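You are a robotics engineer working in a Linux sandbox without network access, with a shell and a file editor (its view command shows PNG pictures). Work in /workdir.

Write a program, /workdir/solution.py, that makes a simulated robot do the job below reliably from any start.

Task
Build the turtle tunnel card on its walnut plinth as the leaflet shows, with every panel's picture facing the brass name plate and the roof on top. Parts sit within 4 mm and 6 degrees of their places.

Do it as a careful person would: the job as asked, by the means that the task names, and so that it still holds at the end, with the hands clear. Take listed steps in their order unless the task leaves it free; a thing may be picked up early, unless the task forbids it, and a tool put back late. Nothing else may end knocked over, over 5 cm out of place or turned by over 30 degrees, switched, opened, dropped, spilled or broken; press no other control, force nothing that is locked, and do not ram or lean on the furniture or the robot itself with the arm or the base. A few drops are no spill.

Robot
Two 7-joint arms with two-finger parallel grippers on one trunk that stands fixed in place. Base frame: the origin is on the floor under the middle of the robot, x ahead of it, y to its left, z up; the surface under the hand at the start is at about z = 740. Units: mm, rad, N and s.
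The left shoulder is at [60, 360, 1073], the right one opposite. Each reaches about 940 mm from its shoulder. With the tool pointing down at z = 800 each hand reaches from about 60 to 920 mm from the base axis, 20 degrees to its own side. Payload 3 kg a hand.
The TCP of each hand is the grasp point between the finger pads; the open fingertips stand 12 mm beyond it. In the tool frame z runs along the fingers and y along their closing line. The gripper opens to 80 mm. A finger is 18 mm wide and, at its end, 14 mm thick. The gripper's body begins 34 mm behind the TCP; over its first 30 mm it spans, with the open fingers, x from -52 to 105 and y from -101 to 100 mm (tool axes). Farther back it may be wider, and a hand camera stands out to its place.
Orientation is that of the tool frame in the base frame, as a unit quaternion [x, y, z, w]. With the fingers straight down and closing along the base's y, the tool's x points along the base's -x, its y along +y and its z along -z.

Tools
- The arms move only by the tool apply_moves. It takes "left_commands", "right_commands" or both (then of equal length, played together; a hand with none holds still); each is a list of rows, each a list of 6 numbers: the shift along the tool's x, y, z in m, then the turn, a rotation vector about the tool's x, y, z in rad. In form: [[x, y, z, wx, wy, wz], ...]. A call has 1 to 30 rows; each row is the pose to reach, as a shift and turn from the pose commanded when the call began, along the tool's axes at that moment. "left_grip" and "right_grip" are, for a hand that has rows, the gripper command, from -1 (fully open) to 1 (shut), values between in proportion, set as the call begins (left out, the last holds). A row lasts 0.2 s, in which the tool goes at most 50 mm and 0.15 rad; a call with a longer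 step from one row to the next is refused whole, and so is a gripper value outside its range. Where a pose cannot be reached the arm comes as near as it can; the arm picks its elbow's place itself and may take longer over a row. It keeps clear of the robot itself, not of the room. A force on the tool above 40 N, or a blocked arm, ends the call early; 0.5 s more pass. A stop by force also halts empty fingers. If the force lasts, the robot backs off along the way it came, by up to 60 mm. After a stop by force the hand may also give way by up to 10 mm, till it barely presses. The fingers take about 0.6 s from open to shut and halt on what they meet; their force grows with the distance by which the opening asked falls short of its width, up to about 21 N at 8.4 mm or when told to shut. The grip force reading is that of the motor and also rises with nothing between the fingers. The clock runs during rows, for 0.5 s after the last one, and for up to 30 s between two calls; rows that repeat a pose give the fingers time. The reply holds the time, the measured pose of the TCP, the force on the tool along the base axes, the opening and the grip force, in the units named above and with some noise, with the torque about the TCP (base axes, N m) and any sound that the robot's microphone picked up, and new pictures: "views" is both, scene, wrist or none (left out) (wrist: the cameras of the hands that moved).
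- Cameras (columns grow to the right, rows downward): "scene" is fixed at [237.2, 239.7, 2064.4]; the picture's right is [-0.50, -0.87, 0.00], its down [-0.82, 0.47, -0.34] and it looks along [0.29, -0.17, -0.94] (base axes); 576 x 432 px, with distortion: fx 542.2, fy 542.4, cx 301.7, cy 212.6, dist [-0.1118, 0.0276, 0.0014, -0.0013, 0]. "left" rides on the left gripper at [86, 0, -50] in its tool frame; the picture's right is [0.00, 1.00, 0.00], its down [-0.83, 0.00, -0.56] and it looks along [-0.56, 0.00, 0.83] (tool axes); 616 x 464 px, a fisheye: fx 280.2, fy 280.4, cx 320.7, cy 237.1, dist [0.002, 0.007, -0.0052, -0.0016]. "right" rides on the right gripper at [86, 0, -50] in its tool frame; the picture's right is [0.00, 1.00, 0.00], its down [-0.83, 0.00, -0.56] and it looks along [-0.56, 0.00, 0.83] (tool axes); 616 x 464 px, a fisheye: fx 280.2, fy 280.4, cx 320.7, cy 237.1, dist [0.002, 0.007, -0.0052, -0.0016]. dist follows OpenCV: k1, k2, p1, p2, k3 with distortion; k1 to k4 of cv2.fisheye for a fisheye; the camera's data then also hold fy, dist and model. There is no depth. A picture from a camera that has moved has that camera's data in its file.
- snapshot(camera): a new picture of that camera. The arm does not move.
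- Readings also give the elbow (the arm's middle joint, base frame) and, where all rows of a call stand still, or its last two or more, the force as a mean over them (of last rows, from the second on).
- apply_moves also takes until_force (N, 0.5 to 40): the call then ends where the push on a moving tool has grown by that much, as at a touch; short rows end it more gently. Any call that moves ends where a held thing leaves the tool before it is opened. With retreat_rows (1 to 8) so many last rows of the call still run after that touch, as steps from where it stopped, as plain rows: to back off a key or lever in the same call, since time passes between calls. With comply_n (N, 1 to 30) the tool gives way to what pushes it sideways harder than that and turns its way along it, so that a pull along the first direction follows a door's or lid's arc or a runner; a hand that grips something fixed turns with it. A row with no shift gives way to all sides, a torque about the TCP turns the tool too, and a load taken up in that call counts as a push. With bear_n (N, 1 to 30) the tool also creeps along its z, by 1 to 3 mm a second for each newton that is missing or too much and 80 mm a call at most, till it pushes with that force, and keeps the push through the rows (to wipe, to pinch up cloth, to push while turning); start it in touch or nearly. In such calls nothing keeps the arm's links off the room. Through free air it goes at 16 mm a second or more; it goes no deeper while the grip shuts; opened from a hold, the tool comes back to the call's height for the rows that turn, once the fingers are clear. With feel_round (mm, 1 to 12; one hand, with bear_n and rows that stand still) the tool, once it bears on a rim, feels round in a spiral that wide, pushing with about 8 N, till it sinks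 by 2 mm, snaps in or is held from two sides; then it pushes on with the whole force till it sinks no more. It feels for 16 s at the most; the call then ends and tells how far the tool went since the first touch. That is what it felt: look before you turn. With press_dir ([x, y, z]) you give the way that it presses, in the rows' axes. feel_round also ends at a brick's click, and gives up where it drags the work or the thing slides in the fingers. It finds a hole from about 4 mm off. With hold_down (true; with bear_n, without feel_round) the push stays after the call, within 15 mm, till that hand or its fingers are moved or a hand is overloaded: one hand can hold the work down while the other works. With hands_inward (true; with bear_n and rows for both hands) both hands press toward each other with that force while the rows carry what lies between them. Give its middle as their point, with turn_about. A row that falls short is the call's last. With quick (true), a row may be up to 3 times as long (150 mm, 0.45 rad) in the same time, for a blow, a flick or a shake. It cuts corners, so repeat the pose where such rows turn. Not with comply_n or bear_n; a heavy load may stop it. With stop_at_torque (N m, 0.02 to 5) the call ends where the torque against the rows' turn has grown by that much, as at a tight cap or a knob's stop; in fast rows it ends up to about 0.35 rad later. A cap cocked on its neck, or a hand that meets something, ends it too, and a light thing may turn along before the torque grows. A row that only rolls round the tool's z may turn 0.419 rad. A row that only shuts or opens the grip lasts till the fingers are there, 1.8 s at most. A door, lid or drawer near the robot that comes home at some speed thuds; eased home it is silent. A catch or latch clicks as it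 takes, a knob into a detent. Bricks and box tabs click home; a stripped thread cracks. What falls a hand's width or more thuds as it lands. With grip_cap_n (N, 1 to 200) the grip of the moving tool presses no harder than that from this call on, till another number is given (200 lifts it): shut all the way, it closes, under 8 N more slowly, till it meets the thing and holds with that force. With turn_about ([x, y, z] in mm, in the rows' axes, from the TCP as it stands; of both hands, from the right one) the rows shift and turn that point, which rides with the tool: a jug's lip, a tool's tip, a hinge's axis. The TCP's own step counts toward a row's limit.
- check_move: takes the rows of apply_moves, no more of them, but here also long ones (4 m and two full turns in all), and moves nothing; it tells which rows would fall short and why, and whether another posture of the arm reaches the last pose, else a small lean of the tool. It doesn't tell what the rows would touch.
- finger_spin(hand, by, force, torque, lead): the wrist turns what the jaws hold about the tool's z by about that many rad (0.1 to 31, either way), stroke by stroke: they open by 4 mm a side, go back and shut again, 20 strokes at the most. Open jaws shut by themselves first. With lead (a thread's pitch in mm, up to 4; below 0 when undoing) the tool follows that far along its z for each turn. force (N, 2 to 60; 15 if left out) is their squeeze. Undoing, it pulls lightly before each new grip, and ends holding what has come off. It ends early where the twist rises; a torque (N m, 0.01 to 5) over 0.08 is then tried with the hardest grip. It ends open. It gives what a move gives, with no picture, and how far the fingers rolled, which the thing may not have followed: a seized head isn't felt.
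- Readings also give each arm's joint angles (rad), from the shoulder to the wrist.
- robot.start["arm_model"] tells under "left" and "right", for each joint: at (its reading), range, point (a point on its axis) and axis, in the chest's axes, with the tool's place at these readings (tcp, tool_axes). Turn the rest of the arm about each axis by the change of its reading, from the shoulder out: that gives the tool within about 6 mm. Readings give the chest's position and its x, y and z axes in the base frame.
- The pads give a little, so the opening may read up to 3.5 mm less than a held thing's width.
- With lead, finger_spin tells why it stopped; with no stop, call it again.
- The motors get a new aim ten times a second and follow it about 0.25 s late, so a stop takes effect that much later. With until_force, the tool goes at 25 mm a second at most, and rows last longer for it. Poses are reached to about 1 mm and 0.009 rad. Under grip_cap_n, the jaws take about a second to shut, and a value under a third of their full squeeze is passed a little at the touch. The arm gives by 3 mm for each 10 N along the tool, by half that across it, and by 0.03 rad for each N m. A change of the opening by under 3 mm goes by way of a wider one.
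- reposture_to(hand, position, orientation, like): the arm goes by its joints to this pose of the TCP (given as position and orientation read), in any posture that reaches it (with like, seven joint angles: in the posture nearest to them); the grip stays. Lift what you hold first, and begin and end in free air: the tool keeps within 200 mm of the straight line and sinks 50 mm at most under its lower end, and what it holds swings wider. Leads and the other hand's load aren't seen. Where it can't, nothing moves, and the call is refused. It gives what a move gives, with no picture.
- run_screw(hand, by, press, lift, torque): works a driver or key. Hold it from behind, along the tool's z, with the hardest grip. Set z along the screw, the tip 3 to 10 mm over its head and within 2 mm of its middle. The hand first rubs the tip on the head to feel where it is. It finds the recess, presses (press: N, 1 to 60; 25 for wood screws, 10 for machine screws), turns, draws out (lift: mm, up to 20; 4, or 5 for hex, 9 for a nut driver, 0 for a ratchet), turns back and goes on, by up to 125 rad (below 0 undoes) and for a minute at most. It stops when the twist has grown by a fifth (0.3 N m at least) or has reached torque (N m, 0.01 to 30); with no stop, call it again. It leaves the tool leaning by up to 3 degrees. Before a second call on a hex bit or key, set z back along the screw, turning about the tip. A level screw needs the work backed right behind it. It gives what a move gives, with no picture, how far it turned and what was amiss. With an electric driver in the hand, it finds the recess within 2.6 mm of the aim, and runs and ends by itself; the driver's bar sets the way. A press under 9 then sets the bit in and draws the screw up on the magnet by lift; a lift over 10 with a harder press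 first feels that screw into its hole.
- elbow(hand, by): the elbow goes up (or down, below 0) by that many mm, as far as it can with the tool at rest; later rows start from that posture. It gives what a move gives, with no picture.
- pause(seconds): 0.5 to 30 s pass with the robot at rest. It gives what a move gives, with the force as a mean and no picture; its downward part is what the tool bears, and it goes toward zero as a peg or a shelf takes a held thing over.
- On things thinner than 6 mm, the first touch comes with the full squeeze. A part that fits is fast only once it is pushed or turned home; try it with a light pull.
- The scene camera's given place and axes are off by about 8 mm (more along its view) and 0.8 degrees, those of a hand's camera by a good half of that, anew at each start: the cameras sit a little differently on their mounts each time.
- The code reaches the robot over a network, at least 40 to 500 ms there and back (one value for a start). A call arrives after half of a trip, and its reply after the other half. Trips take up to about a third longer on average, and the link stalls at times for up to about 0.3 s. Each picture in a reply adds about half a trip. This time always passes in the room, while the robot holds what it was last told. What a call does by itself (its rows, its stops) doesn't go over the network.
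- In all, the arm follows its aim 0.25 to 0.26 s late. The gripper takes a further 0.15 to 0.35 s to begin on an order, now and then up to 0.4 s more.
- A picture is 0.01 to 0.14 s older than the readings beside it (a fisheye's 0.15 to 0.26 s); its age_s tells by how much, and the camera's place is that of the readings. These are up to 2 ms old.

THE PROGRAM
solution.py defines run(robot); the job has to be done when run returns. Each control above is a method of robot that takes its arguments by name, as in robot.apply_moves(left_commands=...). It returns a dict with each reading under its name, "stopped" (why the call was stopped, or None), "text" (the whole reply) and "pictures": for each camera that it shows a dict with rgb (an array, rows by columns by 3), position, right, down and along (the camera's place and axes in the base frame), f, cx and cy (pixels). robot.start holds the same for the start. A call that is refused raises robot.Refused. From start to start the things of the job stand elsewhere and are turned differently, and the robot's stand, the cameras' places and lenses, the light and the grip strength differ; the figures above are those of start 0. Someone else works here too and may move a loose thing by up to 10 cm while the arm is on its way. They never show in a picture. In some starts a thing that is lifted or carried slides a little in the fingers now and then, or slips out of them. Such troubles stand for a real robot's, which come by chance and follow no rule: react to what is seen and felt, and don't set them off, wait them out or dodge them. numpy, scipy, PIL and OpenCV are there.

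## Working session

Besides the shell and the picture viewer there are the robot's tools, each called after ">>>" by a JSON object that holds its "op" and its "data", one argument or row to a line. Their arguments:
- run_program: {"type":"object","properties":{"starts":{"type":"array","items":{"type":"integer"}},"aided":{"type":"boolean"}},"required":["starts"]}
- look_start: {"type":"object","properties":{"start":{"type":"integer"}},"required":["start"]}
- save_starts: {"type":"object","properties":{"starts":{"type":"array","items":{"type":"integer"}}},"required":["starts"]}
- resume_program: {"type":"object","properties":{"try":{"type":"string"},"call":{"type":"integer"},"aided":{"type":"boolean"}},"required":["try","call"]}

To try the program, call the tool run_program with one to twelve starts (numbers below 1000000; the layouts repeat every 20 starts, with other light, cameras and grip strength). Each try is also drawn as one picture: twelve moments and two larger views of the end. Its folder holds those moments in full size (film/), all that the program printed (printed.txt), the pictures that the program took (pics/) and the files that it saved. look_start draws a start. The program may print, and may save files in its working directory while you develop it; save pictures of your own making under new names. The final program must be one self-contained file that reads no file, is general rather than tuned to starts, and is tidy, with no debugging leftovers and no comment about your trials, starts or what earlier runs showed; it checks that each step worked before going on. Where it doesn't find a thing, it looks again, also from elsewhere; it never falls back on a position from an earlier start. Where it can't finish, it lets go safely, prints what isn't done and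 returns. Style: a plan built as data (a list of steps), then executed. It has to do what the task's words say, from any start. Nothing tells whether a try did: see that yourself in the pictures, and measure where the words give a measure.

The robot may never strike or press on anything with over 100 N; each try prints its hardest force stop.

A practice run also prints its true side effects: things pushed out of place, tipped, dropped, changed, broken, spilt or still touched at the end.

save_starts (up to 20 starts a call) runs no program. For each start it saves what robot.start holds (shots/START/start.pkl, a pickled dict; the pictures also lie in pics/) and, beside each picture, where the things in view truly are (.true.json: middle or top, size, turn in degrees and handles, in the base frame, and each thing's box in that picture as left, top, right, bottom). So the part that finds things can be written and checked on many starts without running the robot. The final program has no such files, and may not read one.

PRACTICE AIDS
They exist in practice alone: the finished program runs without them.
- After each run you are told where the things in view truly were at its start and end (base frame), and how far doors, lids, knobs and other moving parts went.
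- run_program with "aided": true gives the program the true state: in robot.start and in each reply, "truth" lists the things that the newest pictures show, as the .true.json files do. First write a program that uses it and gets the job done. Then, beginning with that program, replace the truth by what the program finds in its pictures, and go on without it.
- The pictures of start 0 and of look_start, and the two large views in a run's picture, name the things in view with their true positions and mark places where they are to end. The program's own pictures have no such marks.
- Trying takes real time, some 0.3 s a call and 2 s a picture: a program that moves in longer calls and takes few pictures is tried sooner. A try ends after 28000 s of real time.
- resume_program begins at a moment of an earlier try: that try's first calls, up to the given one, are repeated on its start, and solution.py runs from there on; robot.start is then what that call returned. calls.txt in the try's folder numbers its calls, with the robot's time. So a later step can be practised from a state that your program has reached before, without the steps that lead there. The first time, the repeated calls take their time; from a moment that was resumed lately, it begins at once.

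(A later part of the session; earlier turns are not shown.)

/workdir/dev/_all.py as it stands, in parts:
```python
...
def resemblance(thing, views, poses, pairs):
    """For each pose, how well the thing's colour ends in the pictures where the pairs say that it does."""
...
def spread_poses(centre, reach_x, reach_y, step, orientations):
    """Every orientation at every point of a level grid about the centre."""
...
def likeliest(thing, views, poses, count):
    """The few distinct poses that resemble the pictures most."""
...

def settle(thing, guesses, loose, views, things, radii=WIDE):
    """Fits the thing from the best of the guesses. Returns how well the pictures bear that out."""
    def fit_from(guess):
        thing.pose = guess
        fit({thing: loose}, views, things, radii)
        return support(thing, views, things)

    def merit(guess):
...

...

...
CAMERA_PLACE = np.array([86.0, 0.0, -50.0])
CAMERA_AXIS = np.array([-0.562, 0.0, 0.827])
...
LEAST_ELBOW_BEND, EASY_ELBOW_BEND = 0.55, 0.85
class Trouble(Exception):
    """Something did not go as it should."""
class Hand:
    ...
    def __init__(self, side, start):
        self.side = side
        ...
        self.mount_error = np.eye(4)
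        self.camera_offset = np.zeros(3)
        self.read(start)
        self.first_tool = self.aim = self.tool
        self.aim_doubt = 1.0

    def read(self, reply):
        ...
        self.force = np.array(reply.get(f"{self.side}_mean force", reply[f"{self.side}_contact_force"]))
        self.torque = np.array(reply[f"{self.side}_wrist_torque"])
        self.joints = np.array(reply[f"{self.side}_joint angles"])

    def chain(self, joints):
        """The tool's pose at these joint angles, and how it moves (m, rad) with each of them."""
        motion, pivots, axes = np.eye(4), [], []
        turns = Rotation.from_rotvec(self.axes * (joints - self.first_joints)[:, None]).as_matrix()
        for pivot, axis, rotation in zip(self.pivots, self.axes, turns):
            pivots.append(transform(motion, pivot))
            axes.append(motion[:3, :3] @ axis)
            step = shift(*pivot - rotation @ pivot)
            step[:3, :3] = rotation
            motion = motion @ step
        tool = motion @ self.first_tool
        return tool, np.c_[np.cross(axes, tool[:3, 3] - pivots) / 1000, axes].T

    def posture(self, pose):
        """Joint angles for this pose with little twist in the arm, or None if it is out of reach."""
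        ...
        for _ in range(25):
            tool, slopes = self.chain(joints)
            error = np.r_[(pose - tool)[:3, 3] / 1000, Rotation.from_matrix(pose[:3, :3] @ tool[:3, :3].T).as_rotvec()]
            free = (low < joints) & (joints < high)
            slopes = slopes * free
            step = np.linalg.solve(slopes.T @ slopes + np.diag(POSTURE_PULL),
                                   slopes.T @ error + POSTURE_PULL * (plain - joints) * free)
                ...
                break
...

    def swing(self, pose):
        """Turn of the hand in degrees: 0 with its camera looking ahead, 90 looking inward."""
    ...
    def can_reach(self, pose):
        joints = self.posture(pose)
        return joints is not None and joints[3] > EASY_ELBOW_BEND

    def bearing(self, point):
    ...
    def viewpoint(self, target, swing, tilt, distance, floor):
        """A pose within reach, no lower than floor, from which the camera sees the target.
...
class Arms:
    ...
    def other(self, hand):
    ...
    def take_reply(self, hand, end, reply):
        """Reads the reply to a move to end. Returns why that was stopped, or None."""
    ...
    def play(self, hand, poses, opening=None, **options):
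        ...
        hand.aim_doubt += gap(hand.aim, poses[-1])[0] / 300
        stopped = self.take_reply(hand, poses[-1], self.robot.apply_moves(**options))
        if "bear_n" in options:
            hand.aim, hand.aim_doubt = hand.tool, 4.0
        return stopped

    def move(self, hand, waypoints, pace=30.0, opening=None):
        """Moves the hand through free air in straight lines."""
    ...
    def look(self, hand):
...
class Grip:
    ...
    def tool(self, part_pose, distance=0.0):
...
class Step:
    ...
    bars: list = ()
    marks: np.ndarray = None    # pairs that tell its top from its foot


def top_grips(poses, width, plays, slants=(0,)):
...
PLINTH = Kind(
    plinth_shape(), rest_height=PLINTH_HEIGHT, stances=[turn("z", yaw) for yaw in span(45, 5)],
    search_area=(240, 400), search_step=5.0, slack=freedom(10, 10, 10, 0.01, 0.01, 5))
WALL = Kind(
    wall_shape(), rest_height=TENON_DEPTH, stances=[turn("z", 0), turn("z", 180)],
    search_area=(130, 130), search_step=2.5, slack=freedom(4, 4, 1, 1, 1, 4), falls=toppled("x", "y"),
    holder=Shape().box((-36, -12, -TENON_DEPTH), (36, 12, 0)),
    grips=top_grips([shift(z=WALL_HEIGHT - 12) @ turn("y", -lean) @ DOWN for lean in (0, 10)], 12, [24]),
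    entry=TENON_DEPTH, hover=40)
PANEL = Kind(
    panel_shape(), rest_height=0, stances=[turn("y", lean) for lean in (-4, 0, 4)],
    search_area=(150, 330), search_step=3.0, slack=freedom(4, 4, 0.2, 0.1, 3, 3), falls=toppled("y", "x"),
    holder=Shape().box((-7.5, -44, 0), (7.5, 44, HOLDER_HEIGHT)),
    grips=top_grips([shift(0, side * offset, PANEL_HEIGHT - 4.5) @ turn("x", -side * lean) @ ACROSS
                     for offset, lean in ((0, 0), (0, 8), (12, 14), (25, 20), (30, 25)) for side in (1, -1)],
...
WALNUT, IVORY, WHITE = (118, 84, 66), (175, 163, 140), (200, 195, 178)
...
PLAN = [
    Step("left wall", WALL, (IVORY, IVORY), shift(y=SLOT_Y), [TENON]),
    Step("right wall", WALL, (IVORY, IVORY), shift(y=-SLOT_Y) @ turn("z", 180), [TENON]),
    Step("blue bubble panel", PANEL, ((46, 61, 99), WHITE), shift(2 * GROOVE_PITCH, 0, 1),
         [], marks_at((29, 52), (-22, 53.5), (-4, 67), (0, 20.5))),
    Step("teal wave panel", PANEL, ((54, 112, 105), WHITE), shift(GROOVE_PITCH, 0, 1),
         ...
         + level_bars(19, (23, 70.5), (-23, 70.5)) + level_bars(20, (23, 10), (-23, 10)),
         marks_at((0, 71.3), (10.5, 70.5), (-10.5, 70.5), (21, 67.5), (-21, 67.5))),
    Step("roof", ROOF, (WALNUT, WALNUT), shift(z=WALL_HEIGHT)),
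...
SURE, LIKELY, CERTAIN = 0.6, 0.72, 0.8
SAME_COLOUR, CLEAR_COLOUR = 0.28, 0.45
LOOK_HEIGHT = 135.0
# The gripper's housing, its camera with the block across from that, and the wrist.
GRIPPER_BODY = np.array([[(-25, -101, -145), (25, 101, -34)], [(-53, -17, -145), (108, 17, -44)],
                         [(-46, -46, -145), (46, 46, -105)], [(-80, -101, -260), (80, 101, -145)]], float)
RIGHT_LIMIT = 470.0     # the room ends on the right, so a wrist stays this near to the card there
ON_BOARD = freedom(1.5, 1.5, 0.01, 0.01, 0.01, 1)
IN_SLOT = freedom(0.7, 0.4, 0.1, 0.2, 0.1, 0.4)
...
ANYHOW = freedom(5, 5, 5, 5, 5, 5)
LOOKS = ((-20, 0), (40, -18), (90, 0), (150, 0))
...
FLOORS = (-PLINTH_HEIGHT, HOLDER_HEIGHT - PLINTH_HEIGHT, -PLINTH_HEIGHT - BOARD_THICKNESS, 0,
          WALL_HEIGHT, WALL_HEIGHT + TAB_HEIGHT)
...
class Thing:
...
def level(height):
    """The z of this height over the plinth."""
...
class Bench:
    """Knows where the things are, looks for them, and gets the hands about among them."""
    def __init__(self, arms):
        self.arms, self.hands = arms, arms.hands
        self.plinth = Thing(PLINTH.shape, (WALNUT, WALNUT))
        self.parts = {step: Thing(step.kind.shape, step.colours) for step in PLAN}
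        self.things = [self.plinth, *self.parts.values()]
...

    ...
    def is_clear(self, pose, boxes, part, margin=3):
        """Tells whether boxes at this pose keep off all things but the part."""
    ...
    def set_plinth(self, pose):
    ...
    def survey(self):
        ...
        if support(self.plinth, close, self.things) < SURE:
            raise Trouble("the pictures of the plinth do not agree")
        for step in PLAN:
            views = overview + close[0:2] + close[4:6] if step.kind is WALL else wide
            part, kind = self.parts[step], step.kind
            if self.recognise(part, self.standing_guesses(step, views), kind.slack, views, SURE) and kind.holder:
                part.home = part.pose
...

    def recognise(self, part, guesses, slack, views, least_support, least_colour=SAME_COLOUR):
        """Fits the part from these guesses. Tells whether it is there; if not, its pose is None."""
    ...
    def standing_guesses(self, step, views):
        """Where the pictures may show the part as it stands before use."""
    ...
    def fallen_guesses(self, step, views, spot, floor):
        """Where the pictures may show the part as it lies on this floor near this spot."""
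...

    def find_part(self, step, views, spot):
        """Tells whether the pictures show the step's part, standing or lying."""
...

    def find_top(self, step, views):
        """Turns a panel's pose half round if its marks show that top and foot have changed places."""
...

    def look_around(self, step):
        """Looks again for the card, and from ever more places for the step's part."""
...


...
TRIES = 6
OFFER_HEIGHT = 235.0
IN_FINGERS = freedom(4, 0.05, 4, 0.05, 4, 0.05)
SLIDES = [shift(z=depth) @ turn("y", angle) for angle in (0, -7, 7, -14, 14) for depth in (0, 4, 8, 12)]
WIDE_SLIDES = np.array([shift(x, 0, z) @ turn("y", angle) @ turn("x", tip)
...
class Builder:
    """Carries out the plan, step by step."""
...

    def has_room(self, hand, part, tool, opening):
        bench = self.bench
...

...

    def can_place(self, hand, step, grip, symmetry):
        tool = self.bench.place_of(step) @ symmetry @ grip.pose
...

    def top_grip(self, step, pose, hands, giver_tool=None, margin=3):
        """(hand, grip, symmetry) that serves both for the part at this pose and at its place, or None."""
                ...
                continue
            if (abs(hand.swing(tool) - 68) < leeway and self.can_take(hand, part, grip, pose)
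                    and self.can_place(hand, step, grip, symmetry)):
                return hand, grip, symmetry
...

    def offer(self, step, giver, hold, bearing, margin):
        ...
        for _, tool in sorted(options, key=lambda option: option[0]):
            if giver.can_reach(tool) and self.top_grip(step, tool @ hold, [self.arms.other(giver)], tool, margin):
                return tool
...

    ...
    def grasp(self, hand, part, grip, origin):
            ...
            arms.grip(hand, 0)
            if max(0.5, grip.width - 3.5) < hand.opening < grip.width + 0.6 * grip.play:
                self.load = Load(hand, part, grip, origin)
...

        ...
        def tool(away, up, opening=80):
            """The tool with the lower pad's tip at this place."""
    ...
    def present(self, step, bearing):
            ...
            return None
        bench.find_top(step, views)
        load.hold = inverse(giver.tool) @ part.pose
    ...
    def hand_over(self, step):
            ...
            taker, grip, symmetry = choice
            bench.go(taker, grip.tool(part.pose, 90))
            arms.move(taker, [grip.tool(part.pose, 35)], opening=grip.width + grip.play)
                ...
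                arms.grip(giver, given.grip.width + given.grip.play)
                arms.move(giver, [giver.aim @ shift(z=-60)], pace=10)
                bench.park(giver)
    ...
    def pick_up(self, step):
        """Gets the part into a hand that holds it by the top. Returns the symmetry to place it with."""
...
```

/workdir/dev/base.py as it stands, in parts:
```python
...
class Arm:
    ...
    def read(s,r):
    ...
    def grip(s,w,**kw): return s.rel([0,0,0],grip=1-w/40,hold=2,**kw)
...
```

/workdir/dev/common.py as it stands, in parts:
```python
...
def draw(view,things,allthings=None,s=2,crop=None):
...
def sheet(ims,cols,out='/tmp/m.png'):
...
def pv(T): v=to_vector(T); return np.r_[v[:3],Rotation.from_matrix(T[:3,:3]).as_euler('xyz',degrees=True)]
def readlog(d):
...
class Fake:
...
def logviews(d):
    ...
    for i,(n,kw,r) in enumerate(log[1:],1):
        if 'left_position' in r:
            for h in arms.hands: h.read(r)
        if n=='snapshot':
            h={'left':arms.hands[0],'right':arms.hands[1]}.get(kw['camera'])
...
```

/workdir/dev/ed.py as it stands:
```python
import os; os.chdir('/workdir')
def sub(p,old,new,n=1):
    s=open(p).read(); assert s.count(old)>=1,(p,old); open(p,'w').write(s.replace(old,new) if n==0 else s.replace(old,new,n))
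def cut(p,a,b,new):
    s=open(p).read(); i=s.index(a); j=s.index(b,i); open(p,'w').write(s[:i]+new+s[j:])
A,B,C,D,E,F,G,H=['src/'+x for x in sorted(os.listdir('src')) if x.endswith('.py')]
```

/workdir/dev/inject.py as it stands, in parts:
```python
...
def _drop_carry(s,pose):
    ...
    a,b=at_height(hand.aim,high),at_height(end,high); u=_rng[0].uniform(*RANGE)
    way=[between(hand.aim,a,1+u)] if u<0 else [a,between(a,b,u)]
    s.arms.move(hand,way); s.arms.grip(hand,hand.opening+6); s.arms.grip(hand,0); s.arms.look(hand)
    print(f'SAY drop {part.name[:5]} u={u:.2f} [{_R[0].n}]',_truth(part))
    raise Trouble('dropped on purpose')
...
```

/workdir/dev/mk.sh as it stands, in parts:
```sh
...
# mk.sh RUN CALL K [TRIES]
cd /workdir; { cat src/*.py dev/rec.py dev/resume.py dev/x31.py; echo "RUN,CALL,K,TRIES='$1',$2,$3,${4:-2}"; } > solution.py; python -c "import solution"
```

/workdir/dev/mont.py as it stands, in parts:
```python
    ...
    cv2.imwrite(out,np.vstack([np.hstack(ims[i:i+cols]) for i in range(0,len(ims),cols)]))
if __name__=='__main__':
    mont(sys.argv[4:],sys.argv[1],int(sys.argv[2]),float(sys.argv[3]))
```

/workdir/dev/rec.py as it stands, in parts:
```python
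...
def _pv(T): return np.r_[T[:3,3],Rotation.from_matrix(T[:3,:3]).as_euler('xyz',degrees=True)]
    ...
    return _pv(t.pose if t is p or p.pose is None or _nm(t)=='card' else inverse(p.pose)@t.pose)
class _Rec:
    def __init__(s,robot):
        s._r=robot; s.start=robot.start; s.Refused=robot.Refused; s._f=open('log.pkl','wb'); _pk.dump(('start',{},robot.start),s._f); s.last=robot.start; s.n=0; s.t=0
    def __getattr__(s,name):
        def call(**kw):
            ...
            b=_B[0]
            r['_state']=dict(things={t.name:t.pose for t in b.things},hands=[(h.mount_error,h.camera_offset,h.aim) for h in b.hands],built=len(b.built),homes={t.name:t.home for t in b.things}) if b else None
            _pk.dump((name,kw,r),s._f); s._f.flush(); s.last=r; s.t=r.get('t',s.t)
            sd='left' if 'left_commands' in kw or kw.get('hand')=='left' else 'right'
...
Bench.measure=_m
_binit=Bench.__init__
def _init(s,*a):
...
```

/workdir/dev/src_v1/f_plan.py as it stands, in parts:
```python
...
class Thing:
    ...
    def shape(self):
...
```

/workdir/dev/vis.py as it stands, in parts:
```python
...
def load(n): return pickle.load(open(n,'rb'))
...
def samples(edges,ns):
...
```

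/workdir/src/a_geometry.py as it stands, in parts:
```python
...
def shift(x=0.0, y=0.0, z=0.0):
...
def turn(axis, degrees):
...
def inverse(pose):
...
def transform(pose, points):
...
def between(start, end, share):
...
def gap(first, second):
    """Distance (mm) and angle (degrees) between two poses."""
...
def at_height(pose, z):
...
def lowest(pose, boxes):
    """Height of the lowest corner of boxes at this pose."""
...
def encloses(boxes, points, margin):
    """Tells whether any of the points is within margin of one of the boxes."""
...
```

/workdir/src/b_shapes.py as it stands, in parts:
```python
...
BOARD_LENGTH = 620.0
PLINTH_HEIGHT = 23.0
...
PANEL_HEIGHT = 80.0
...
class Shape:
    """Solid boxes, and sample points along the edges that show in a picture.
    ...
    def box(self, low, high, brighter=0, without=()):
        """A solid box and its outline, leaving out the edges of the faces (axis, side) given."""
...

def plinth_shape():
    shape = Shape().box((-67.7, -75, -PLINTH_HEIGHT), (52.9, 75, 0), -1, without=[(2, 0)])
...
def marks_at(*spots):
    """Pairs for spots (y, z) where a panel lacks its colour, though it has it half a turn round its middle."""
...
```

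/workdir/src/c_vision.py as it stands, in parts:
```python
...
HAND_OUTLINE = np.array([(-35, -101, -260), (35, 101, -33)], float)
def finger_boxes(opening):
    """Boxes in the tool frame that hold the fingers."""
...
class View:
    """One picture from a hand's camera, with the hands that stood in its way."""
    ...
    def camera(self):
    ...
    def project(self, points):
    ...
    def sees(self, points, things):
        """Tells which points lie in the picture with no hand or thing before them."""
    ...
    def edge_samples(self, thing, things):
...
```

View /tmp/m.png

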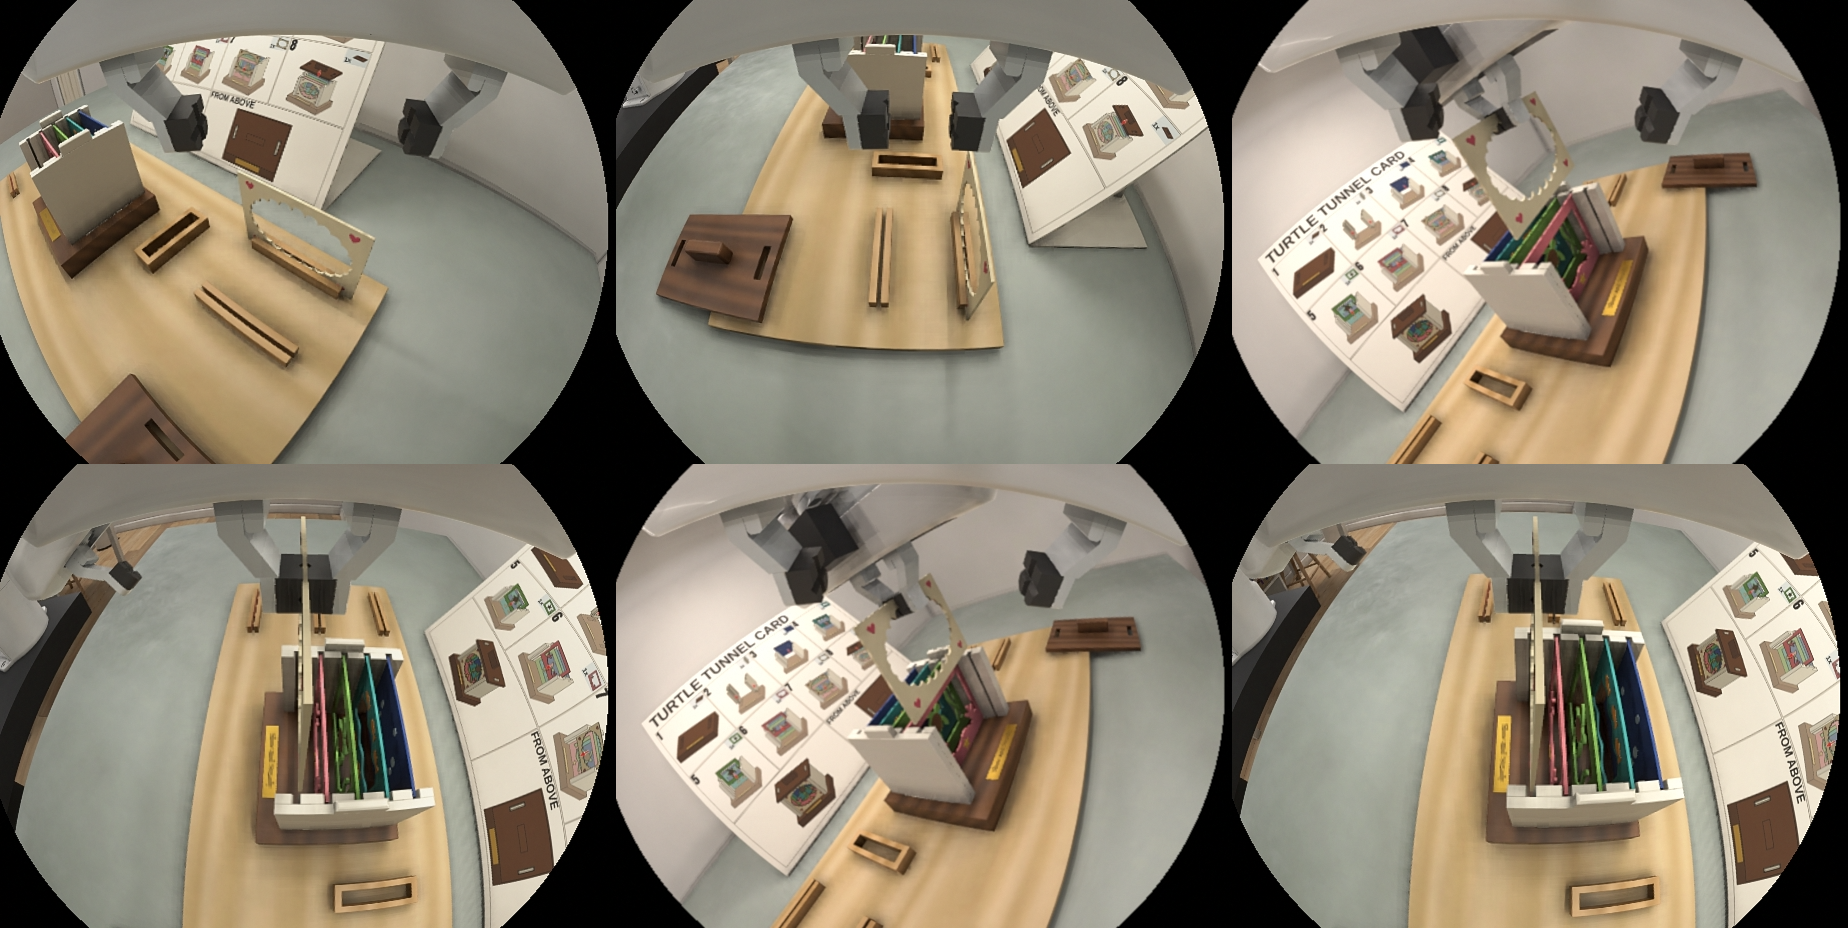

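```bash
cd /workdir/dev; cat ../runs/067_start103/pics/236_right.json; cat > t60.py <<'E'
from common import *
import json
class H: camera_offset=np.zeros(3); mount_error=np.eye(4)
def view(d,n):
    p=json.load(open(f'/workdir/runs/{d}/pics/{n}.json')); p['rgb']=cv2.imread(f'/workdir/runs/{d}/pics/{n}.png')[:,:,::-1].copy(); return View(p,H(),[])
def rect(v,pose,S=5):
    y,z=np.meshgrid(np.arange(62*S,-62*S,-1)/S,np.arange(86*S,-6*S,-1)/S)
    px=v.project(transform(pose,np.c_[0*y.ravel(),y.ravel(),z.ravel()])).reshape(*y.shape,2).astype(np.float32)
    im=cv2.remap(v.picture['rgb'],px,None,cv2.INTER_CUBIC).copy()
    for a in range(-60,61,10):
        for e in range(0,81,10): cv2.circle(im,(int((62-a)*S),int((86-e)*S)),1,(0,0,255),-1)
        cv2.putText(im,str(a),(int((62-a)*S)-10,14),0,.45,(0,0,0),1)
    for e in range(0,81,10): cv2.putText(im,str(e),(0,int((86-e)*S)+14),0,.45,(0,0,0),1)
    return im
if __name__=='__main__':
    ims=[]
    for n,c in (('236_right',(769,-102,751)),('250_left',(653,130,774+109))):
        v=view('067_start103',n); t=Thing(PANEL.shape,PLAN[6].colours)
        poses=np.concatenate([spread_poses(shift(c[0],c[1],c[2]+dz),12,12,2,PANEL.stances) for dz in (-6,-3,0,3,6)])
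        print(settle(t,likeliest(t,[v],poses,3),ANYHOW,[v],[t]),pv(t.pose)); ims.append(rect(v,t.pose))
    sheet(ims,2)
E
timeout 100 python t60.py
```

```text
{"position": [651.7, -175.5, 943.5], "right": [-0.5673, 0.8221, -0.0474], "down": [0.5724, 0.4351, 0.695], "along": [0.5919, 0.3672, -0.7174], "f": 280.2, "cx": 320.7, "cy": 237.1, "fy": 280.4, "dist": [0.002, 0.007, -0.0052, -0.0016], "model": "fisheye", "age_s": 0.221}0.84375 [ 771.08 -104.65  748.85    0.34   -3.21   -3.47]
0.875 [651.66 123.28 879.59  -0.02  -0.33   0.02]
```

View /tmp/m.png

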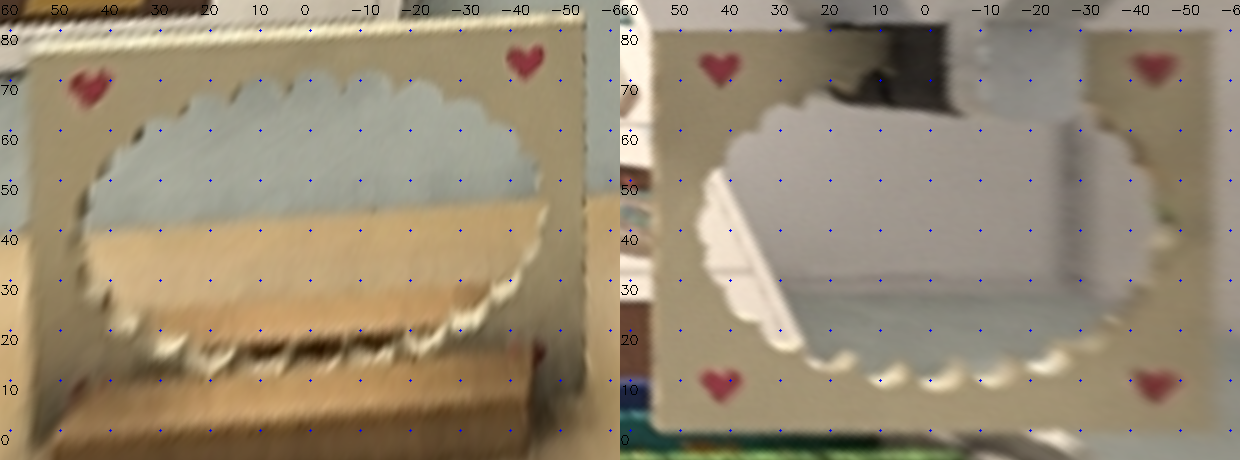

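```bash
cd /workdir; for d in runs/0*; do f=$d/trace.txt; [ -f $f ] || f=$d/printed.txt; [ -f $f ] && awk -v d=$(basename $d) '/^== /{p=$2} /plinth \[/{match($0,/plinth \[[^]]*\]/); pl=substr($0,RSTART,RLENGTH)} /STOP.*held thing left/{match($0,/at \[[^]]*\]/); a=substr($0,RSTART,RLENGTH); match($0,/row [0-9]+/); print d,p,a,substr($0,RSTART,RLENGTH),pl}' $f; done | sed 's/  */ /g'; python - <<'E'
import json,glob
for s in range(20):
    seen={}
    for f in glob.glob(f'shots/{s}/**/*.true.json',recursive=True):
        j=json.load(open(f)); j=j if isinstance(j,list) else j.get('things',j)
        for t in j: seen[t['name']]=t
    b=next((t for n,t in seen.items() if 'blue' in n),None); r=next((t for n,t in seen.items() if 'roof' in n),None); te=next((t for n,t in seen.items() if 'teal' in n),None)
    print(s, b and (b['centre'][0]+4,b['centre'][1]-232), te and (te['centre'][0]-16,te['centre'][1]+232), r and r['centre'])
E
```

```text
008_start0 green at [717.1 262.3 847.9] row 6 
009_start2 blue at [633.6 226.7 973.7] row 9 
010_start3 pink at [625.5 249.2 958.9] row 9 plinth [685.88 129.44 -0.29]
012_start14 blue at [695.7 124.1 942.3] row 7 plinth [687.15 -19.65 0.18]
014_start12 roof at [ 479.5 -250.4 804.5] row 2 plinth [636.77 28.77 0.06]
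015_start14 green at [744. 155.8 957. ] row 9 plinth [686.6 -19.86 0.17]
037_start27 green at [649. 66.1 956.8] row 15 plinth [637.16 30.86 0.58]
037_start28 blue at [694. 176.4 959.3] row 10 plinth [687.36 28.64 0.55]
038_start28 blue at [695. 169.8 946.4] row 10 
057_start10 cream at [527. 5. 990.] row 3 plinth [636.9 29.88 0.29]
057_start11 green at [ 632.7 149.6 1007.5] plinth [636.94 29.58 0.17]
057_start11 cream at [529.6 123.5 952.9] plinth [636.98 30.18 0.39]
060_start12 pink at [504.8 243.6 912.4] row 13 plinth [637.81 29.68 0.04]
060_start12 cream at [ 716.2 -182.9 958.7] row 8 plinth [638.12 29.77 -0.03]
060_start14 green at [762.3 212.6 947.9] row 6 plinth [686.23 -18.28 1.21]
066_start12 teal at [ 647.7 -138.5 958.2] row 9 plinth [636.96 30.51 -0.24]
066_start12 green at [714.6 260.4 956. ] row 6 plinth [637.11 30.78 -0.23]
066_start12 pink at [531.9 263.9 885.6] row 4 plinth [636.87 30.95 -0.1 ]
066_start12 roof at [ 494.1 -222.4 911.5] row 8 plinth [585.91 -55.07 -22.86]
0 (634.0, 30.0) (634.0, 30.0) [519.0, -270.0, 764.0]
1 (634.0, 80.0) (634.0, 80.0) [458.0, -32.0, 761.0]
2 (634.0, 30.0) (634.0, 30.0) [540.0, -233.0, 764.0]
3 (684.0, 130.0) (684.0, 130.0) [541.0, -117.0, 763.0]
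4 (634.0, 30.0) (634.0, 30.0) [500.0, -156.0, 764.0]
5 (634.0, 30.0) (634.0, 30.0) [475.0, -139.0, 761.0]
6 (634.0, 30.0) (634.0, 30.0) [514.0, -170.0, 764.0]
7 (634.0, 30.0) (634.0, 30.0) [480.0, -145.0, 762.0]
8 (684.0, 30.0) (684.0, 30.0) [536.0, -164.0, 763.0]
9 (634.0, 30.0) (634.0, 30.0) [522.0, -241.0, 764.0]
10 (634.0, 30.0) (634.0, 30.0) [519.0, -245.0, 764.0]
11 (634.0, 30.0) (634.0, 30.0) [527.0, -217.0, 764.0]
12 (634.0, 30.0) (634.0, 30.0) [483.0, -250.0, 762.0]
13 (634.0, 130.0) (634.0, 130.0) [464.0, 61.0, 761.0]
14 (684.0, -20.0) (684.0, -20.0) [564.0, -213.0, 764.0]
15 (734.0, -70.0) (734.0, -70.0) [590.0, -342.0, 763.0]
16 (684.0, -20.0) (684.0, -20.0) [587.0, -310.0, 764.0]
17 (634.0, 30.0) (634.0, 30.0) [581.0, -211.0, 764.0]
18 (634.0, 30.0) (634.0, 30.0) [523.0, -211.0, 764.0]
19 (634.0, -20.0) (634.0, -20.0) [512.0, -202.0, 764.0]
```

```bash
cd /workdir; cp -r src dev/src_v4; cd dev; cat > e70.py <<'E'
from ed import *
# --- motion
sub(E,'''        self.camera_offset = np.zeros(3)
        self.read(start)''','''        self.camera_offset = np.zeros(3)
        self.least_y = -np.inf      # of its elbow and wrist
        self.read(start)''')
cut(E,'    def chain(self, joints):','    def posture','''    def chain(self, joints):
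        """The tool's pose, and the pivot and axis of each joint, at these joint angles."""
        motion, pivots, axes = np.eye(4), [], []
        turns = Rotation.from_rotvec(self.axes * (joints - self.first_joints)[:, None]).as_matrix()
        for pivot, axis, rotation in zip(self.pivots, self.axes, turns):
            pivots.append(transform(motion, pivot))
            axes.append(motion[:3, :3] @ axis)
            step = shift(*pivot - rotation @ pivot)
            step[:3, :3] = rotation
            motion = motion @ step
        return motion @ self.first_tool, np.array(pivots), np.array(axes)

''')
sub(E,'            tool, slopes = self.chain(joints)\n','            tool, pivots, axes = self.chain(joints)\n')
sub(E,'            slopes = slopes * free\n','            slopes = np.c_[np.cross(axes, tool[:3, 3] - pivots) / 1000, axes].T * free\n')
sub(E,'''        return joints is not None and joints[3] > EASY_ELBOW_BEND
''','''        return joints is not None and joints[3] > EASY_ELBOW_BEND and self.chain(joints)[1][3:, 1].min() > self.least_y
''')
sub(E,'''        stopped = self.take_reply(hand, poses[-1], self.robot.apply_moves(**options))
''','''        try:
            stopped = self.take_reply(hand, poses[-1], self.robot.apply_moves(**options))
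        except self.robot.Refused as refusal:
            raise Trouble(f"a move was refused: {refusal}") from refusal
''')
sub(E,'''        self.torque = np.array(reply[f"{self.side}_wrist_torque"])
''','')
# --- shapes, plan
sub(B,'''def plinth_shape():''','''def board_shape():
    """The board under the kit, in the frame of the plinth as it first stands."""
    return Shape().box((-135, -BOARD_LENGTH / 2, -100), (115, BOARD_LENGTH / 2, -PLINTH_HEIGHT))


def plinth_shape():''')
sub(F,'''    marks: np.ndarray = None    # pairs that tell its top from its foot
''','''    marks: np.ndarray = None    # pairs that tell its top from its foot
    hearts: list = ()           # red spots that tell its front from a back of much the same colour
''')
sub(F,'''         marks_at((0, 71.3), (10.5, 70.5), (-10.5, 70.5), (21, 67.5), (-21, 67.5))),''',
'''         marks_at((0, 71.3), (10.5, 70.5), (-10.5, 70.5), (21, 67.5), (-21, 67.5),
                  *product((46, 41, -41, -46), (74, 11))),
         list(product([0], (43.5, -43.5), (72.5, 9.5)))),''')
# --- search
sub(D,'''def settle(thing''','''def heart_votes(pose, hearts, view, things):
    """How well the picture agrees (above 0) that these red spots show from the front and not from behind."""
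    spots = transform(pose, hearts)
    column, row = np.rint(view.project(spots[view.sees(spots, things)])).astype(int).T
    is_red = view.image[row, column, 0] > 1.55 * view.image[row, column, 1]
    sight = transform(inverse(pose), view.camera[:3, 3])
    facing = sight[0] / np.linalg.norm(sight)
    return facing ** 3 * np.where(is_red, -1.5, 1).sum()


def settle(thing''')
# --- bench
sub(G,'''RIGHT_LIMIT = 470.0     # the room ends on the right, so a wrist stays this near to the card there
''','''RIGHT_LIMIT = 505.0     # the room ends on the right, so elbow and wrist stay this near to the card there
''')
sub(G,'''SAME_COLOUR, CLEAR_COLOUR = 0.28, 0.45
''','''SAME_COLOUR, CLEAR_COLOUR = 0.28, 0.45
LEAST_SAMPLES = 45
''')
sub(G,'''        self.plinth = Thing(PLINTH.shape, (WALNUT, WALNUT))
''','''        self.board = Thing(board_shape(), ())
        self.plinth = Thing(PLINTH.shape, (WALNUT, WALNUT))
''')
sub(G,'''            raise Trouble("the pictures of the plinth do not agree")
''','''            raise Trouble("the pictures of the plinth do not agree")
        self.board.pose = self.plinth.pose
        for hand in self.hands:
            hand.least_y = min(self.board.pose[1, 3] - RIGHT_LIMIT, hand.pivots[0, 1] - 20)
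''')
cut(G,'    def find_part(self','    def look_around','''    def is_plausible(self, part, views):
        """Tells whether enough of the part would show as it stands, and none would be in the plinth or the board."""
        points = transform(part.pose, part.shape.samples[:, :3])
        return (np.mean([len(view.edge_samples(part, self.things)) for view in views]) > LEAST_SAMPLES
                and not any(encloses(ground.shape.boxes, transform(inverse(ground.pose), points), -3)
                            for ground in (self.plinth, self.board)))

    def find_part(self, step, views, spot):
        """Tells whether the pictures show the step's part, standing or lying. If not, its pose is None."""
        part, guesses = self.parts[step], self.standing_guesses(step, views)
        if self.recognise(part, guesses, step.kind.slack, views, CERTAIN) and self.is_plausible(part, views):
            return True
        for floor in FLOORS:
            guesses = guesses + self.fallen_guesses(step, views, spot, floor)
            if self.recognise(part, guesses, ANYHOW, views, LIKELY, CLEAR_COLOUR) and self.is_plausible(part, views):
                self.orient(step, views)
                return True
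            guesses = []
        part.pose = None
        return False

    def orient(self, step, views):
        """Turns a panel's pose over if the pictures show that front and back, or top and foot, have changed places."""
        part = self.parts[step]
        others = [thing for thing in self.things + self.holders if thing is not part]
        if step.hearts and sum(heart_votes(part.pose, step.hearts, view, others) for view in views) < 0:
            part.pose = part.pose @ shift(z=PANEL_HEIGHT) @ turn("y", 180)
        if step.marks is not None:
            poses = np.array([part.pose, part.pose @ shift(z=PANEL_HEIGHT) @ turn("x", 180)])
            part.pose = poses[np.argmax(resemblance(part, views, poses, step.marks) + (0.25 / len(step.marks), 0))]

''')
# --- builder
cut(H,'    def has_room','    def can_place','''    def has_room(self, hand, part, tool, *openings):
        bench = self.bench
        return (lowest(tool, GRIPPER_BODY) > level(-PLINTH_HEIGHT) and bench.is_clear(tool, GRIPPER_BODY, part)
                and all(bench.is_clear(tool, finger_boxes(opening), part, -1) for opening in openings)
                and hand.can_reach(tool) and hand.can_reach(at_height(tool, level(LOOK_HEIGHT + 30))))

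    def can_take(self, hand, part, grip, pose):
        """Fingers that straddle a bar need room only down to its far face: what lies under it may stop them."""
        openings = np.linspace(grip.width + grip.play, grip.width, 3)
        return (grip.tool(pose)[2, 2] < -0.6
                and all(self.bench.is_clear(grip.tool(pose, back), GRIPPER_BODY, part, 0) for back in (0, 35))
                and self.has_room(hand, part, grip.tool(pose, 0.8 * grip.spare), *openings))

''')
sub(H,'''            if (abs(hand.swing(tool) - 68) < leeway and self.can_take(hand, part, grip, pose)
                    and self.can_place(hand, step, grip, symmetry)):''','''            if (abs(hand.swing(tool) - 68) < leeway and self.can_take(hand, part, grip, pose)
                    and hand.can_reach(grip.tool(pose, STAND_OFF)) and self.can_place(hand, step, grip, symmetry)):''')
sub(H,'OFFER_HEIGHT = 235.0\n','OFFER_HEIGHT = 235.0\nSTAND_OFF = 70.0\n')
sub(H,'grip.tool(part.pose, 90)','grip.tool(part.pose, STAND_OFF)',0)
sub(H,'''            if giver.can_reach(tool) and self.top_grip(step, tool @ hold, [self.arms.other(giver)], tool, margin):''',
'''            if (giver.can_reach(tool) and giver.can_reach(tool @ shift(z=-STAND_OFF))
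                    and self.top_grip(step, tool @ hold, [self.arms.other(giver)], tool, margin)):''')
sub(H,'giver.aim @ shift(z=-60)','giver.aim @ shift(z=-STAND_OFF)')
sub(H,'max(0.5, grip.width - 3.5) < hand.opening','0.7 * grip.width - 0.8 < hand.opening')
sub(H,'bench.find_top(step, views)','bench.orient(step, views)')
E
python e70.py; cd /workdir; grep -n "chain\|find_top\|torque" src/*.py; cat dev/t46.py dev/t51.py dev/t26.py; ls -la runs/0[4-6]*/log.pkl runs/*/start0.pkl | awk '{print $5,$9}' | tail -40 | tr '\n' ' '
```

```text
src/e_motion.py:41:    def chain(self, joints):
src/e_motion.py:61:            tool, pivots, axes = self.chain(joints)
src/e_motion.py:78:        return joints is not None and joints[3] > EASY_ELBOW_BEND and self.chain(joints)[1][3:, 1].min() > self.least_y
src/e_motion.py:172:        middle = hand.chain((hand.joints + joints) / 2)[0]
from t30 import *
import t26,t30,os
def bench2(d,c,src=None):
    t30.load=t26.load2 if os.path.exists(f'/workdir/runs/{d}/start0.pkl') else t26.load
    b,vs,log=bench_at(d,c)
    pl=b.plinth.pose
    b.holders[:]=[Thing(PLAN[k].kind.holder,(),pl@shift(x,y,z)) for k,x,y,z in ((0,35,124,-8),(0,35,-124,-8),(2,-4,232,-23),(2,86,232,-23),(2,-94,232,-23),(2,16,-232,-23),(2,85.5,-232,-23))]
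    for h in b.holders: h.name='holder'
    b.plinth.name='plinth'
    B=Builder.__new__(Builder); B.arms=b.arms; B.bench=b; B.load=None
    return B,b,vs,log
def why(b,t,part,opening):
    one=lambda x:type('B',(),{'things':[x],'holders':[]})
    xs=[x for x in b.things+b.holders if x is not part and x.pose is not None]
    return [(k,x.name[:4]) for k,box in enumerate(GRIPPER_BODY) for x in xs if not Bench.is_clear(one(x),t,[box],part,3)]+[('f',x.name[:4]) for x in xs if not Bench.is_clear(one(x),t,finger_boxes(opening),part,-1)]
class Go(Exception): pass
def dry(B,step):
    b=B.bench; part=b.parts[step]; out=[]
    def go(hand,pose): raise Go(pv(inverse(b.plinth.pose)@pose))
    b.go=go; b.park=lambda h:None
    hands=b.nearest_hands(part.centre); ch=B.top_grip(step,hands)
    if ch: return ('top',ch[0].side,pv(ch[1].pose),ch[1].slant,ch[1].play)
    ch=B.flat_grip(step,hands)
    if ch: return ('flat',ch[0].side,pv(ch[1].pose))
    try: B.take_by_edge(step,hands[0])
    except Go as e: return ('edge',e.args[0])
    except Trouble as e: return ('FAIL',str(e))
if __name__=='__main__':
    B,b,vs,log=bench2('054_start4',22); print(dry(B,PLAN[2]))
    panel=b.parts[PLAN[2]]; frame=edge_frame(panel,-1,40); print(pv(inverse(b.plinth.pose)@frame))
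    for sw in range(0,360,30): t=pusher_at(frame,6,0,0,sw); print(sw,why(b,t,panel,0),b.hands[0].can_reach(t))
from t46 import *
import time,collections
import re,glob
def landings(pat):
    out=[]
    for d in sorted(glob.glob('/workdir/runs/'+pat)):
        last=None
        for l in open(d+'/trace.txt'):
            m=re.match(r' *\[(\d+)\] settle (\w+).*?\[(.*?)\] sup (\S+) col (\S+) .* c \[',l)
            if m and float(m[4])>.8 and float(m[5])>.5:
                v=np.array(m[3].split(),float); T=shift(*v[:3])@turn('xyz',v[3:]); k=[i for i,s in enumerate(PLAN) if s.name.startswith(m[2])][0]
                c=transform(T,(0,0,40))
                if 2<=k<=6 and c[2]<100 and (last is None or np.linalg.norm(c-last)>8): out.append((os.path.basename(d),int(m[1]),k,T)); last=c
    return out
def dry2(B,step):
    b=B.bench; part=b.parts[step]; B.uses=collections.Counter()
    class Done(Exception): pass
    def go(hand,pose): raise Done('go',hand.side,pv(inverse(b.plinth.pose)@pose))
    def take(hand,part,grip): raise Done('take',hand.side,grip.width,pv(grip.pose),'lean',np.degrees(np.arccos(-grip.tool(part.pose)[2,2])).round(),'z',grip.tool(part.pose)[2,3].round(1),'offer',None if grip in step.kind.grips else pv(B.offer(step,hand,inverse(grip.pose),100,9))[3:])
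    b.go=go; b.park=lambda h:None; B.take=take; B.arms.grip=lambda *a:None
    try: B.pick_up(step)
    except Done as e: return e.args
    except Trouble as e: return ('FAIL',str(e))
if __name__=='__main__':
  for d,c,k,T in sum((landings(p) for p in sys.argv[1:]),[]):
    B,b,vs,log=bench2(d,c); step=PLAN[k]; part=b.parts[step]; part.pose=b.plinth.pose@T
    for s in PLAN[2:k]:
        if s not in b.built: b.parts[s].pose=None
    t=time.time(); r=dry2(B,step)
    print(d[4:],c,step.name[:4],transform(T,(0,0,40)).round(),*r,f'{time.time()-t:.0f}s')
from show import *
import show
def load2(d):
    log=readlog(d); s0=pickle.load(open(f'/workdir/runs/{d}/start0.pkl','rb')); log[0]=s0
    old=show.readlog; show.readlog=lambda _:log; r=load(d); show.readlog=old; return r
if __name__=='__main__':
    log,arms,vs,things=load2('034_start14'); print(sorted(vs))
    k=sorted(vs)[-2:]; th=things(31); th0=things(22)
    sheet([np.ascontiguousarray(draw(vs[i],[t[5]],t,s=2)) for t in (th,th0) for i in k],2)
    for i in k: print(pv(vs[i].tool),vs[i].picture.get('age_s'))
8742249 runs/041_start16/log.pkl 2467842 runs/041_start16/start0.pkl 9660569 runs/042_start16/log.pkl 2467842 runs/042_start16/start0.pkl 9661018 runs/043_start16/log.pkl 2467842 runs/043_start16/start0.pkl 8742318 runs/044_start16/log.pkl 2467842 runs/044_start16/start0.pkl 8791009 runs/045_start16/log.pkl 2467842 runs/045_start16/start0.pkl 9696674 runs/046_start16/log.pkl 2467842 runs/046_start16/start0.pkl 6211629 runs/047_start16/log.pkl 2467842 runs/047_start16/start0.pkl 16741282 runs/048_start16/log.pkl 2467842 runs/048_start16/start0.pkl 2662816 runs/051_start16/log.pkl 2467842 runs/051_start16/start0.pkl 3550670 runs/052_start16/log.pkl 2467842 runs/052_start16/start0.pkl 11418832 runs/053_start4/log.pkl 2467983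 runs/053_start4/start0.pkl 11405927 runs/054_start4/log.pkl 2467983 runs/054_start4/start0.pkl 13416182 runs/055_start4/log.pkl 2467983 runs/055_start4/start0.pkl 15914608 runs/056_start4/log.pkl 2467983 runs/056_start4/start0.pkl 7891951 runs/058_start9/log.pkl 2467980 runs/058_start9/start0.pkl 15090557 runs/059_start11/log.pkl 2467974 runs/059_start11/start0.pkl 21504845 runs/061_start13/log.pkl 2467975 runs/061_start13/start0.pkl 2686185 runs/062_start13/log.pkl 2467975 runs/062_start13/start0.pkl 21524065 runs/063_start13/log.pkl 2467975 runs/063_start13/start0.pkl 2467975 runs/064_start13/start0.pkl 2467975 runs/065_start13/start0.pkl 
```

```bash
cd /workdir/dev; python - <<'E'
from ed import *
R='dev/rec.py'
sub(R,"_pk.dump((name,kw,r),s._f); s._f.flush()","_pk.dump((name,kw,_small(r)),s._f); s._f.flush()")
sub(R,"_pk.dump(('start',{},robot.start),s._f)","_pk.dump(('start',{},_small(robot.start)),s._f)")
sub(R,"class _Rec:","""def _small(r):
    r=dict(r); r['pictures']={k:dict(p,rgb=cv2.imencode('.jpg',p['rgb'],[cv2.IMWRITE_JPEG_QUALITY,93,cv2.IMWRITE_JPEG_SAMPLING_FACTOR,cv2.IMWRITE_JPEG_SAMPLING_FACTOR_444])[1]) for k,p in r.get('pictures',{}).items()}; return r
class _Rec:""")
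sub(R,"built=len(b.built),","built=len(b.built),done=[x.name for x in b.built],holders=[(h.shape is WALL.holder,h.pose) for h in b.holders],board=b.board.pose,")
sub(R,"_binit=Bench.__init__","""_orient=Bench.orient
def _o(s,step,views):
    part=s.parts[step]; oth=[t for t in s.things+s.holders if t is not part]; p0=part.pose
    hv=[heart_votes(part.pose,step.hearts,v,oth) for v in views] if step.hearts else []
    _orient(s,step,views)
    if step.marks is not None: print(f'   [{_R[0].n}] orient',step.name[:5],np.array(hv),resemblance(part,views,np.array([part.pose,part.pose@shift(z=80)@turn('x',180)]),step.marks),'turned',_pv(inverse(p0)@part.pose)[3:].round())
Bench.orient=_o
_pl=Bench.is_plausible
def _p(s,part,views):
    v=_pl(s,part,views); print(f'   [{_R[0].n}] plausible',v,[len(x.edge_samples(part,s.things)) for x in views]); return v
Bench.is_plausible=_p
_binit=Bench.__init__""")
I='dev/inject.py'
cut(I,"    way=[between","    print(f'SAY","""    if u<0: s.arms.move(hand,[between(hand.aim,a,1+u)]); s.arms.grip(hand,hand.opening+6)
    else:
        d=min(u,45/gap(a,b)[0]); s.arms.move(hand,[a,between(a,b,u-d)]); s.arms.move(hand,[between(a,b,min(1,u+d))],opening=hand.opening+6)
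    s.arms.grip(hand,0); s.arms.look(hand)
""")
E
cat > lab.py <<'E'
from common import *
import os
_logs={}
def getlog(d):
    if d not in _logs: _logs.clear(); _logs[d]=readlog(d)
    return _logs[d]
class Lab:
    """the builder as it was at a call"""
    def __init__(s,d,c):
        s.log=log=getlog(d); p=f'/workdir/runs/{d}/start0.pkl'
        s.B=B=Builder(Fake(pickle.load(open(p,'rb'))[2] if os.path.exists(p) else log[0][2])); s.b=b=B.bench; s.c=c
        st=log[min(c+1,len(log)-1)][2]['_state']; b.plinth.name='plinth'
        for step,t in b.parts.items(): t.name=step.name; t.slack=step.kind.slack; t.home=st['homes'][t.name]
        for t in b.things: t.pose=st['things'][t.name]
        b.built[:]=[x for x in PLAN if x.name in st['done']] if 'done' in st else PLAN[:st['built']]
        b.board.pose=pl=st.get('board',b.plinth.pose)
        b.holders[:]=[Thing((WALL if w else PANEL).holder,(),p) for w,p in st['holders']] if 'holders' in st else [Thing(PLAN[k].kind.holder,(),pl@shift(x,y,z)) for k,x,y,z in ((0,35,124,-8),(0,35,-124,-8),(2,-4,232,-23),(2,86,232,-23),(2,-94,232,-23),(2,16,-232,-23),(2,85.5,-232,-23))]
        for h in b.holders: h.name='holder'
        for h,x in zip(b.hands,st['hands']): h.mount_error,h.camera_offset,h.aim=x; h.least_y=min(pl[1,3]-RIGHT_LIMIT,h.pivots[0,1]-20)
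        s.read(c); s.shots=[i for i,e in enumerate(log) if e[0]=='snapshot']
    def read(s,c):
        while 'left_position' not in s.log[c][2]: c-=1
        for h in s.b.hands: h.read(s.log[c][2]); h.aim=h.tool
    def view(s,c):
        c=max(i for i in s.shots if i<=c); n,kw,r=s.log[c]; s.read(c); p=dict(r['pictures'][kw['camera']])
        if p['rgb'].ndim<3: p['rgb']=cv2.imdecode(p['rgb'],1)
        v=View(p,s.b.hands[kw['camera']=='right'],[(x.tool,[HAND_OUTLINE,*finger_boxes(x.opening)]) for x in s.b.hands]); v.call=c; v.truth=r.get('truth'); s.read(s.c); return v
    def views(s,n,c=None): return [s.view(i) for i in [i for i in s.shots if i<=(c or s.c)][-n:]]
    def why(s,t,part,opening):
        b=s.b; one=lambda x:type('B',(),{'things':[x],'holders':[]})
        xs=[x for x in b.things+b.holders if x is not part and x.pose is not None]
        return [(k,x.name[:4]) for k,box in enumerate(GRIPPER_BODY) for x in xs if not Bench.is_clear(one(x),t,[box],part,3)]+[('f',x.name[:4]) for x in xs if not Bench.is_clear(one(x),t,finger_boxes(opening),part,-1)]
    def dry(s,step):
        B,b=s.B,s.b; B.uses=Counter()
        class Done(Exception): pass
        def go(hand,pose): raise Done('go',hand.side,pv(inverse(b.plinth.pose)@pose))
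        def take(hand,part,grip): raise Done('take',hand.side,grip.width,grip.play,grip.slant,pv(grip.pose),'lean',np.degrees(np.arccos(-grip.tool(part.pose)[2,2])).round())
        b.go=go; b.park=lambda h:None; B.take=take; B.arms.grip=lambda *a:None
        try: B.pick_up(step)
        except Done as e: return e.args
        except Trouble as e: return ('FAIL',str(e))
if __name__=='__main__':      # lab.py RUN call[p]... : views with the model drawn
    d=sys.argv[1]; ims=[]
    for a in sys.argv[2:]:
        c=int(a.rstrip('p')); L=Lab(d,c); v=L.view(c); th=L.b.things
        im=np.ascontiguousarray(draw(v,[] if a.endswith('p') else th,th,s=1)); cv2.putText(im,str(v.call),(5,20),0,.7,(255,255,0),2); ims.append(im)
    sheet(ims,min(3,len(ims)))
E
cat > t61.py <<'E'
from lab import *
import time
L=Lab('061_start13',5); b=L.b; B=L.B; print(pv(b.plinth.pose),[h.least_y for h in b.hands])
for st in PLAN[2:]:
    t=time.time(); print(st.name,L.dry(st),round(time.time()-t,1)); 
b.built[:]=[PLAN[k] for k in (0,1,2,4,5)]; b.set_plinth(b.plinth.pose); b.parts[PLAN[3]].pose=None
part=b.parts[PLAN[6]]; v0=L.view(L.shots[0]); h=b.hands[0]
for T in (shift(51.55,1.68,-23)@turn('y',-2.5),shift(18,0,1),shift(-36,0,1),shift(-40,135,-10)@turn('y',90)):
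  part.pose=b.plinth.pose@T; vs=[]
  for sw,ti in LOOKS:
    tool=h.viewpoint(b.plinth.pose[:3,3],sw,ti,240,level(135)); p=dict(v0.picture); p['position']=transform(tool,CAMERA_PLACE); R=tool[:3,:3]; p['right']=R@(0,1,0); p['along']=R@CAMERA_AXIS; p['down']=np.cross(p['along'],p['right'])
    vs.append(View(p,h,[(tool,[HAND_OUTLINE,*finger_boxes(80)])]))
  print([len(v.edge_samples(part,b.things)) for v in vs],b.is_plausible(part,vs),L.dry(PLAN[6]))
E
timeout 300 python t61.py
```

```text
[637.14 129.92 772.93  -0.    -0.     0.17] [np.float64(-375.0786572721206), np.float64(-380.0)]
blue bubble panel ('take', 'left', 2, 22, 0, array([  0. ,   0. ,  75.5, 180. ,   0. ,  90. ]), 'lean', np.float64(4.0)) 0.0
teal wave panel ('take', 'right', 2, 22, 0, array([  0. ,   0. ,  75.5, 180. ,   0. , -90. ]), 'lean', np.float64(5.0)) 0.0
green turtle panel ('take', 'left', 2, 22, 0, array([  0. ,   0. ,  75.5, 180. ,   0. ,  90. ]), 'lean', np.float64(4.0)) 0.0
pink coral panel ('take', 'left', 2, 22, 0, array([  0. ,   0. ,  75.5, 180. ,   0. ,  90. ]), 'lean', np.float64(5.0)) 0.0
cream window panel ('take', 'right', 2, 22, 0, array([  0. ,   0. ,  75.5, 180. ,   0. , -90. ]), 'lean', np.float64(5.0)) 0.0
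roof ('take', 'right', 13, 26, 0, array([  0. ,   0. ,  20.5, 180. ,   0. , -90. ]), 'lean', np.float64(5.0)) 0.0
[0, 0, 31, 69] False ('FAIL', 'no finger gets at the part')
[34, 34, 36, 34] False ('take', 'left', 2, 4, 0, array([  0. ,   0. ,  75.5, 180. ,   0. ,  90. ]), 'lean', np.float64(0.0))
[38, 36, 36, 34] False ('take', 'right', 2, 4, 0, array([  0. ,   0. ,  75.5, 180. ,   0. , -90. ]), 'lean', np.float64(0.0))
[46, 96, 65, 96] True ('take', 'left', 20, 8, 0.0, array([ -4. ,  45. ,  40.5, 180. ,  90. , 180. ]), 'lean', np.float64(0.0))
```

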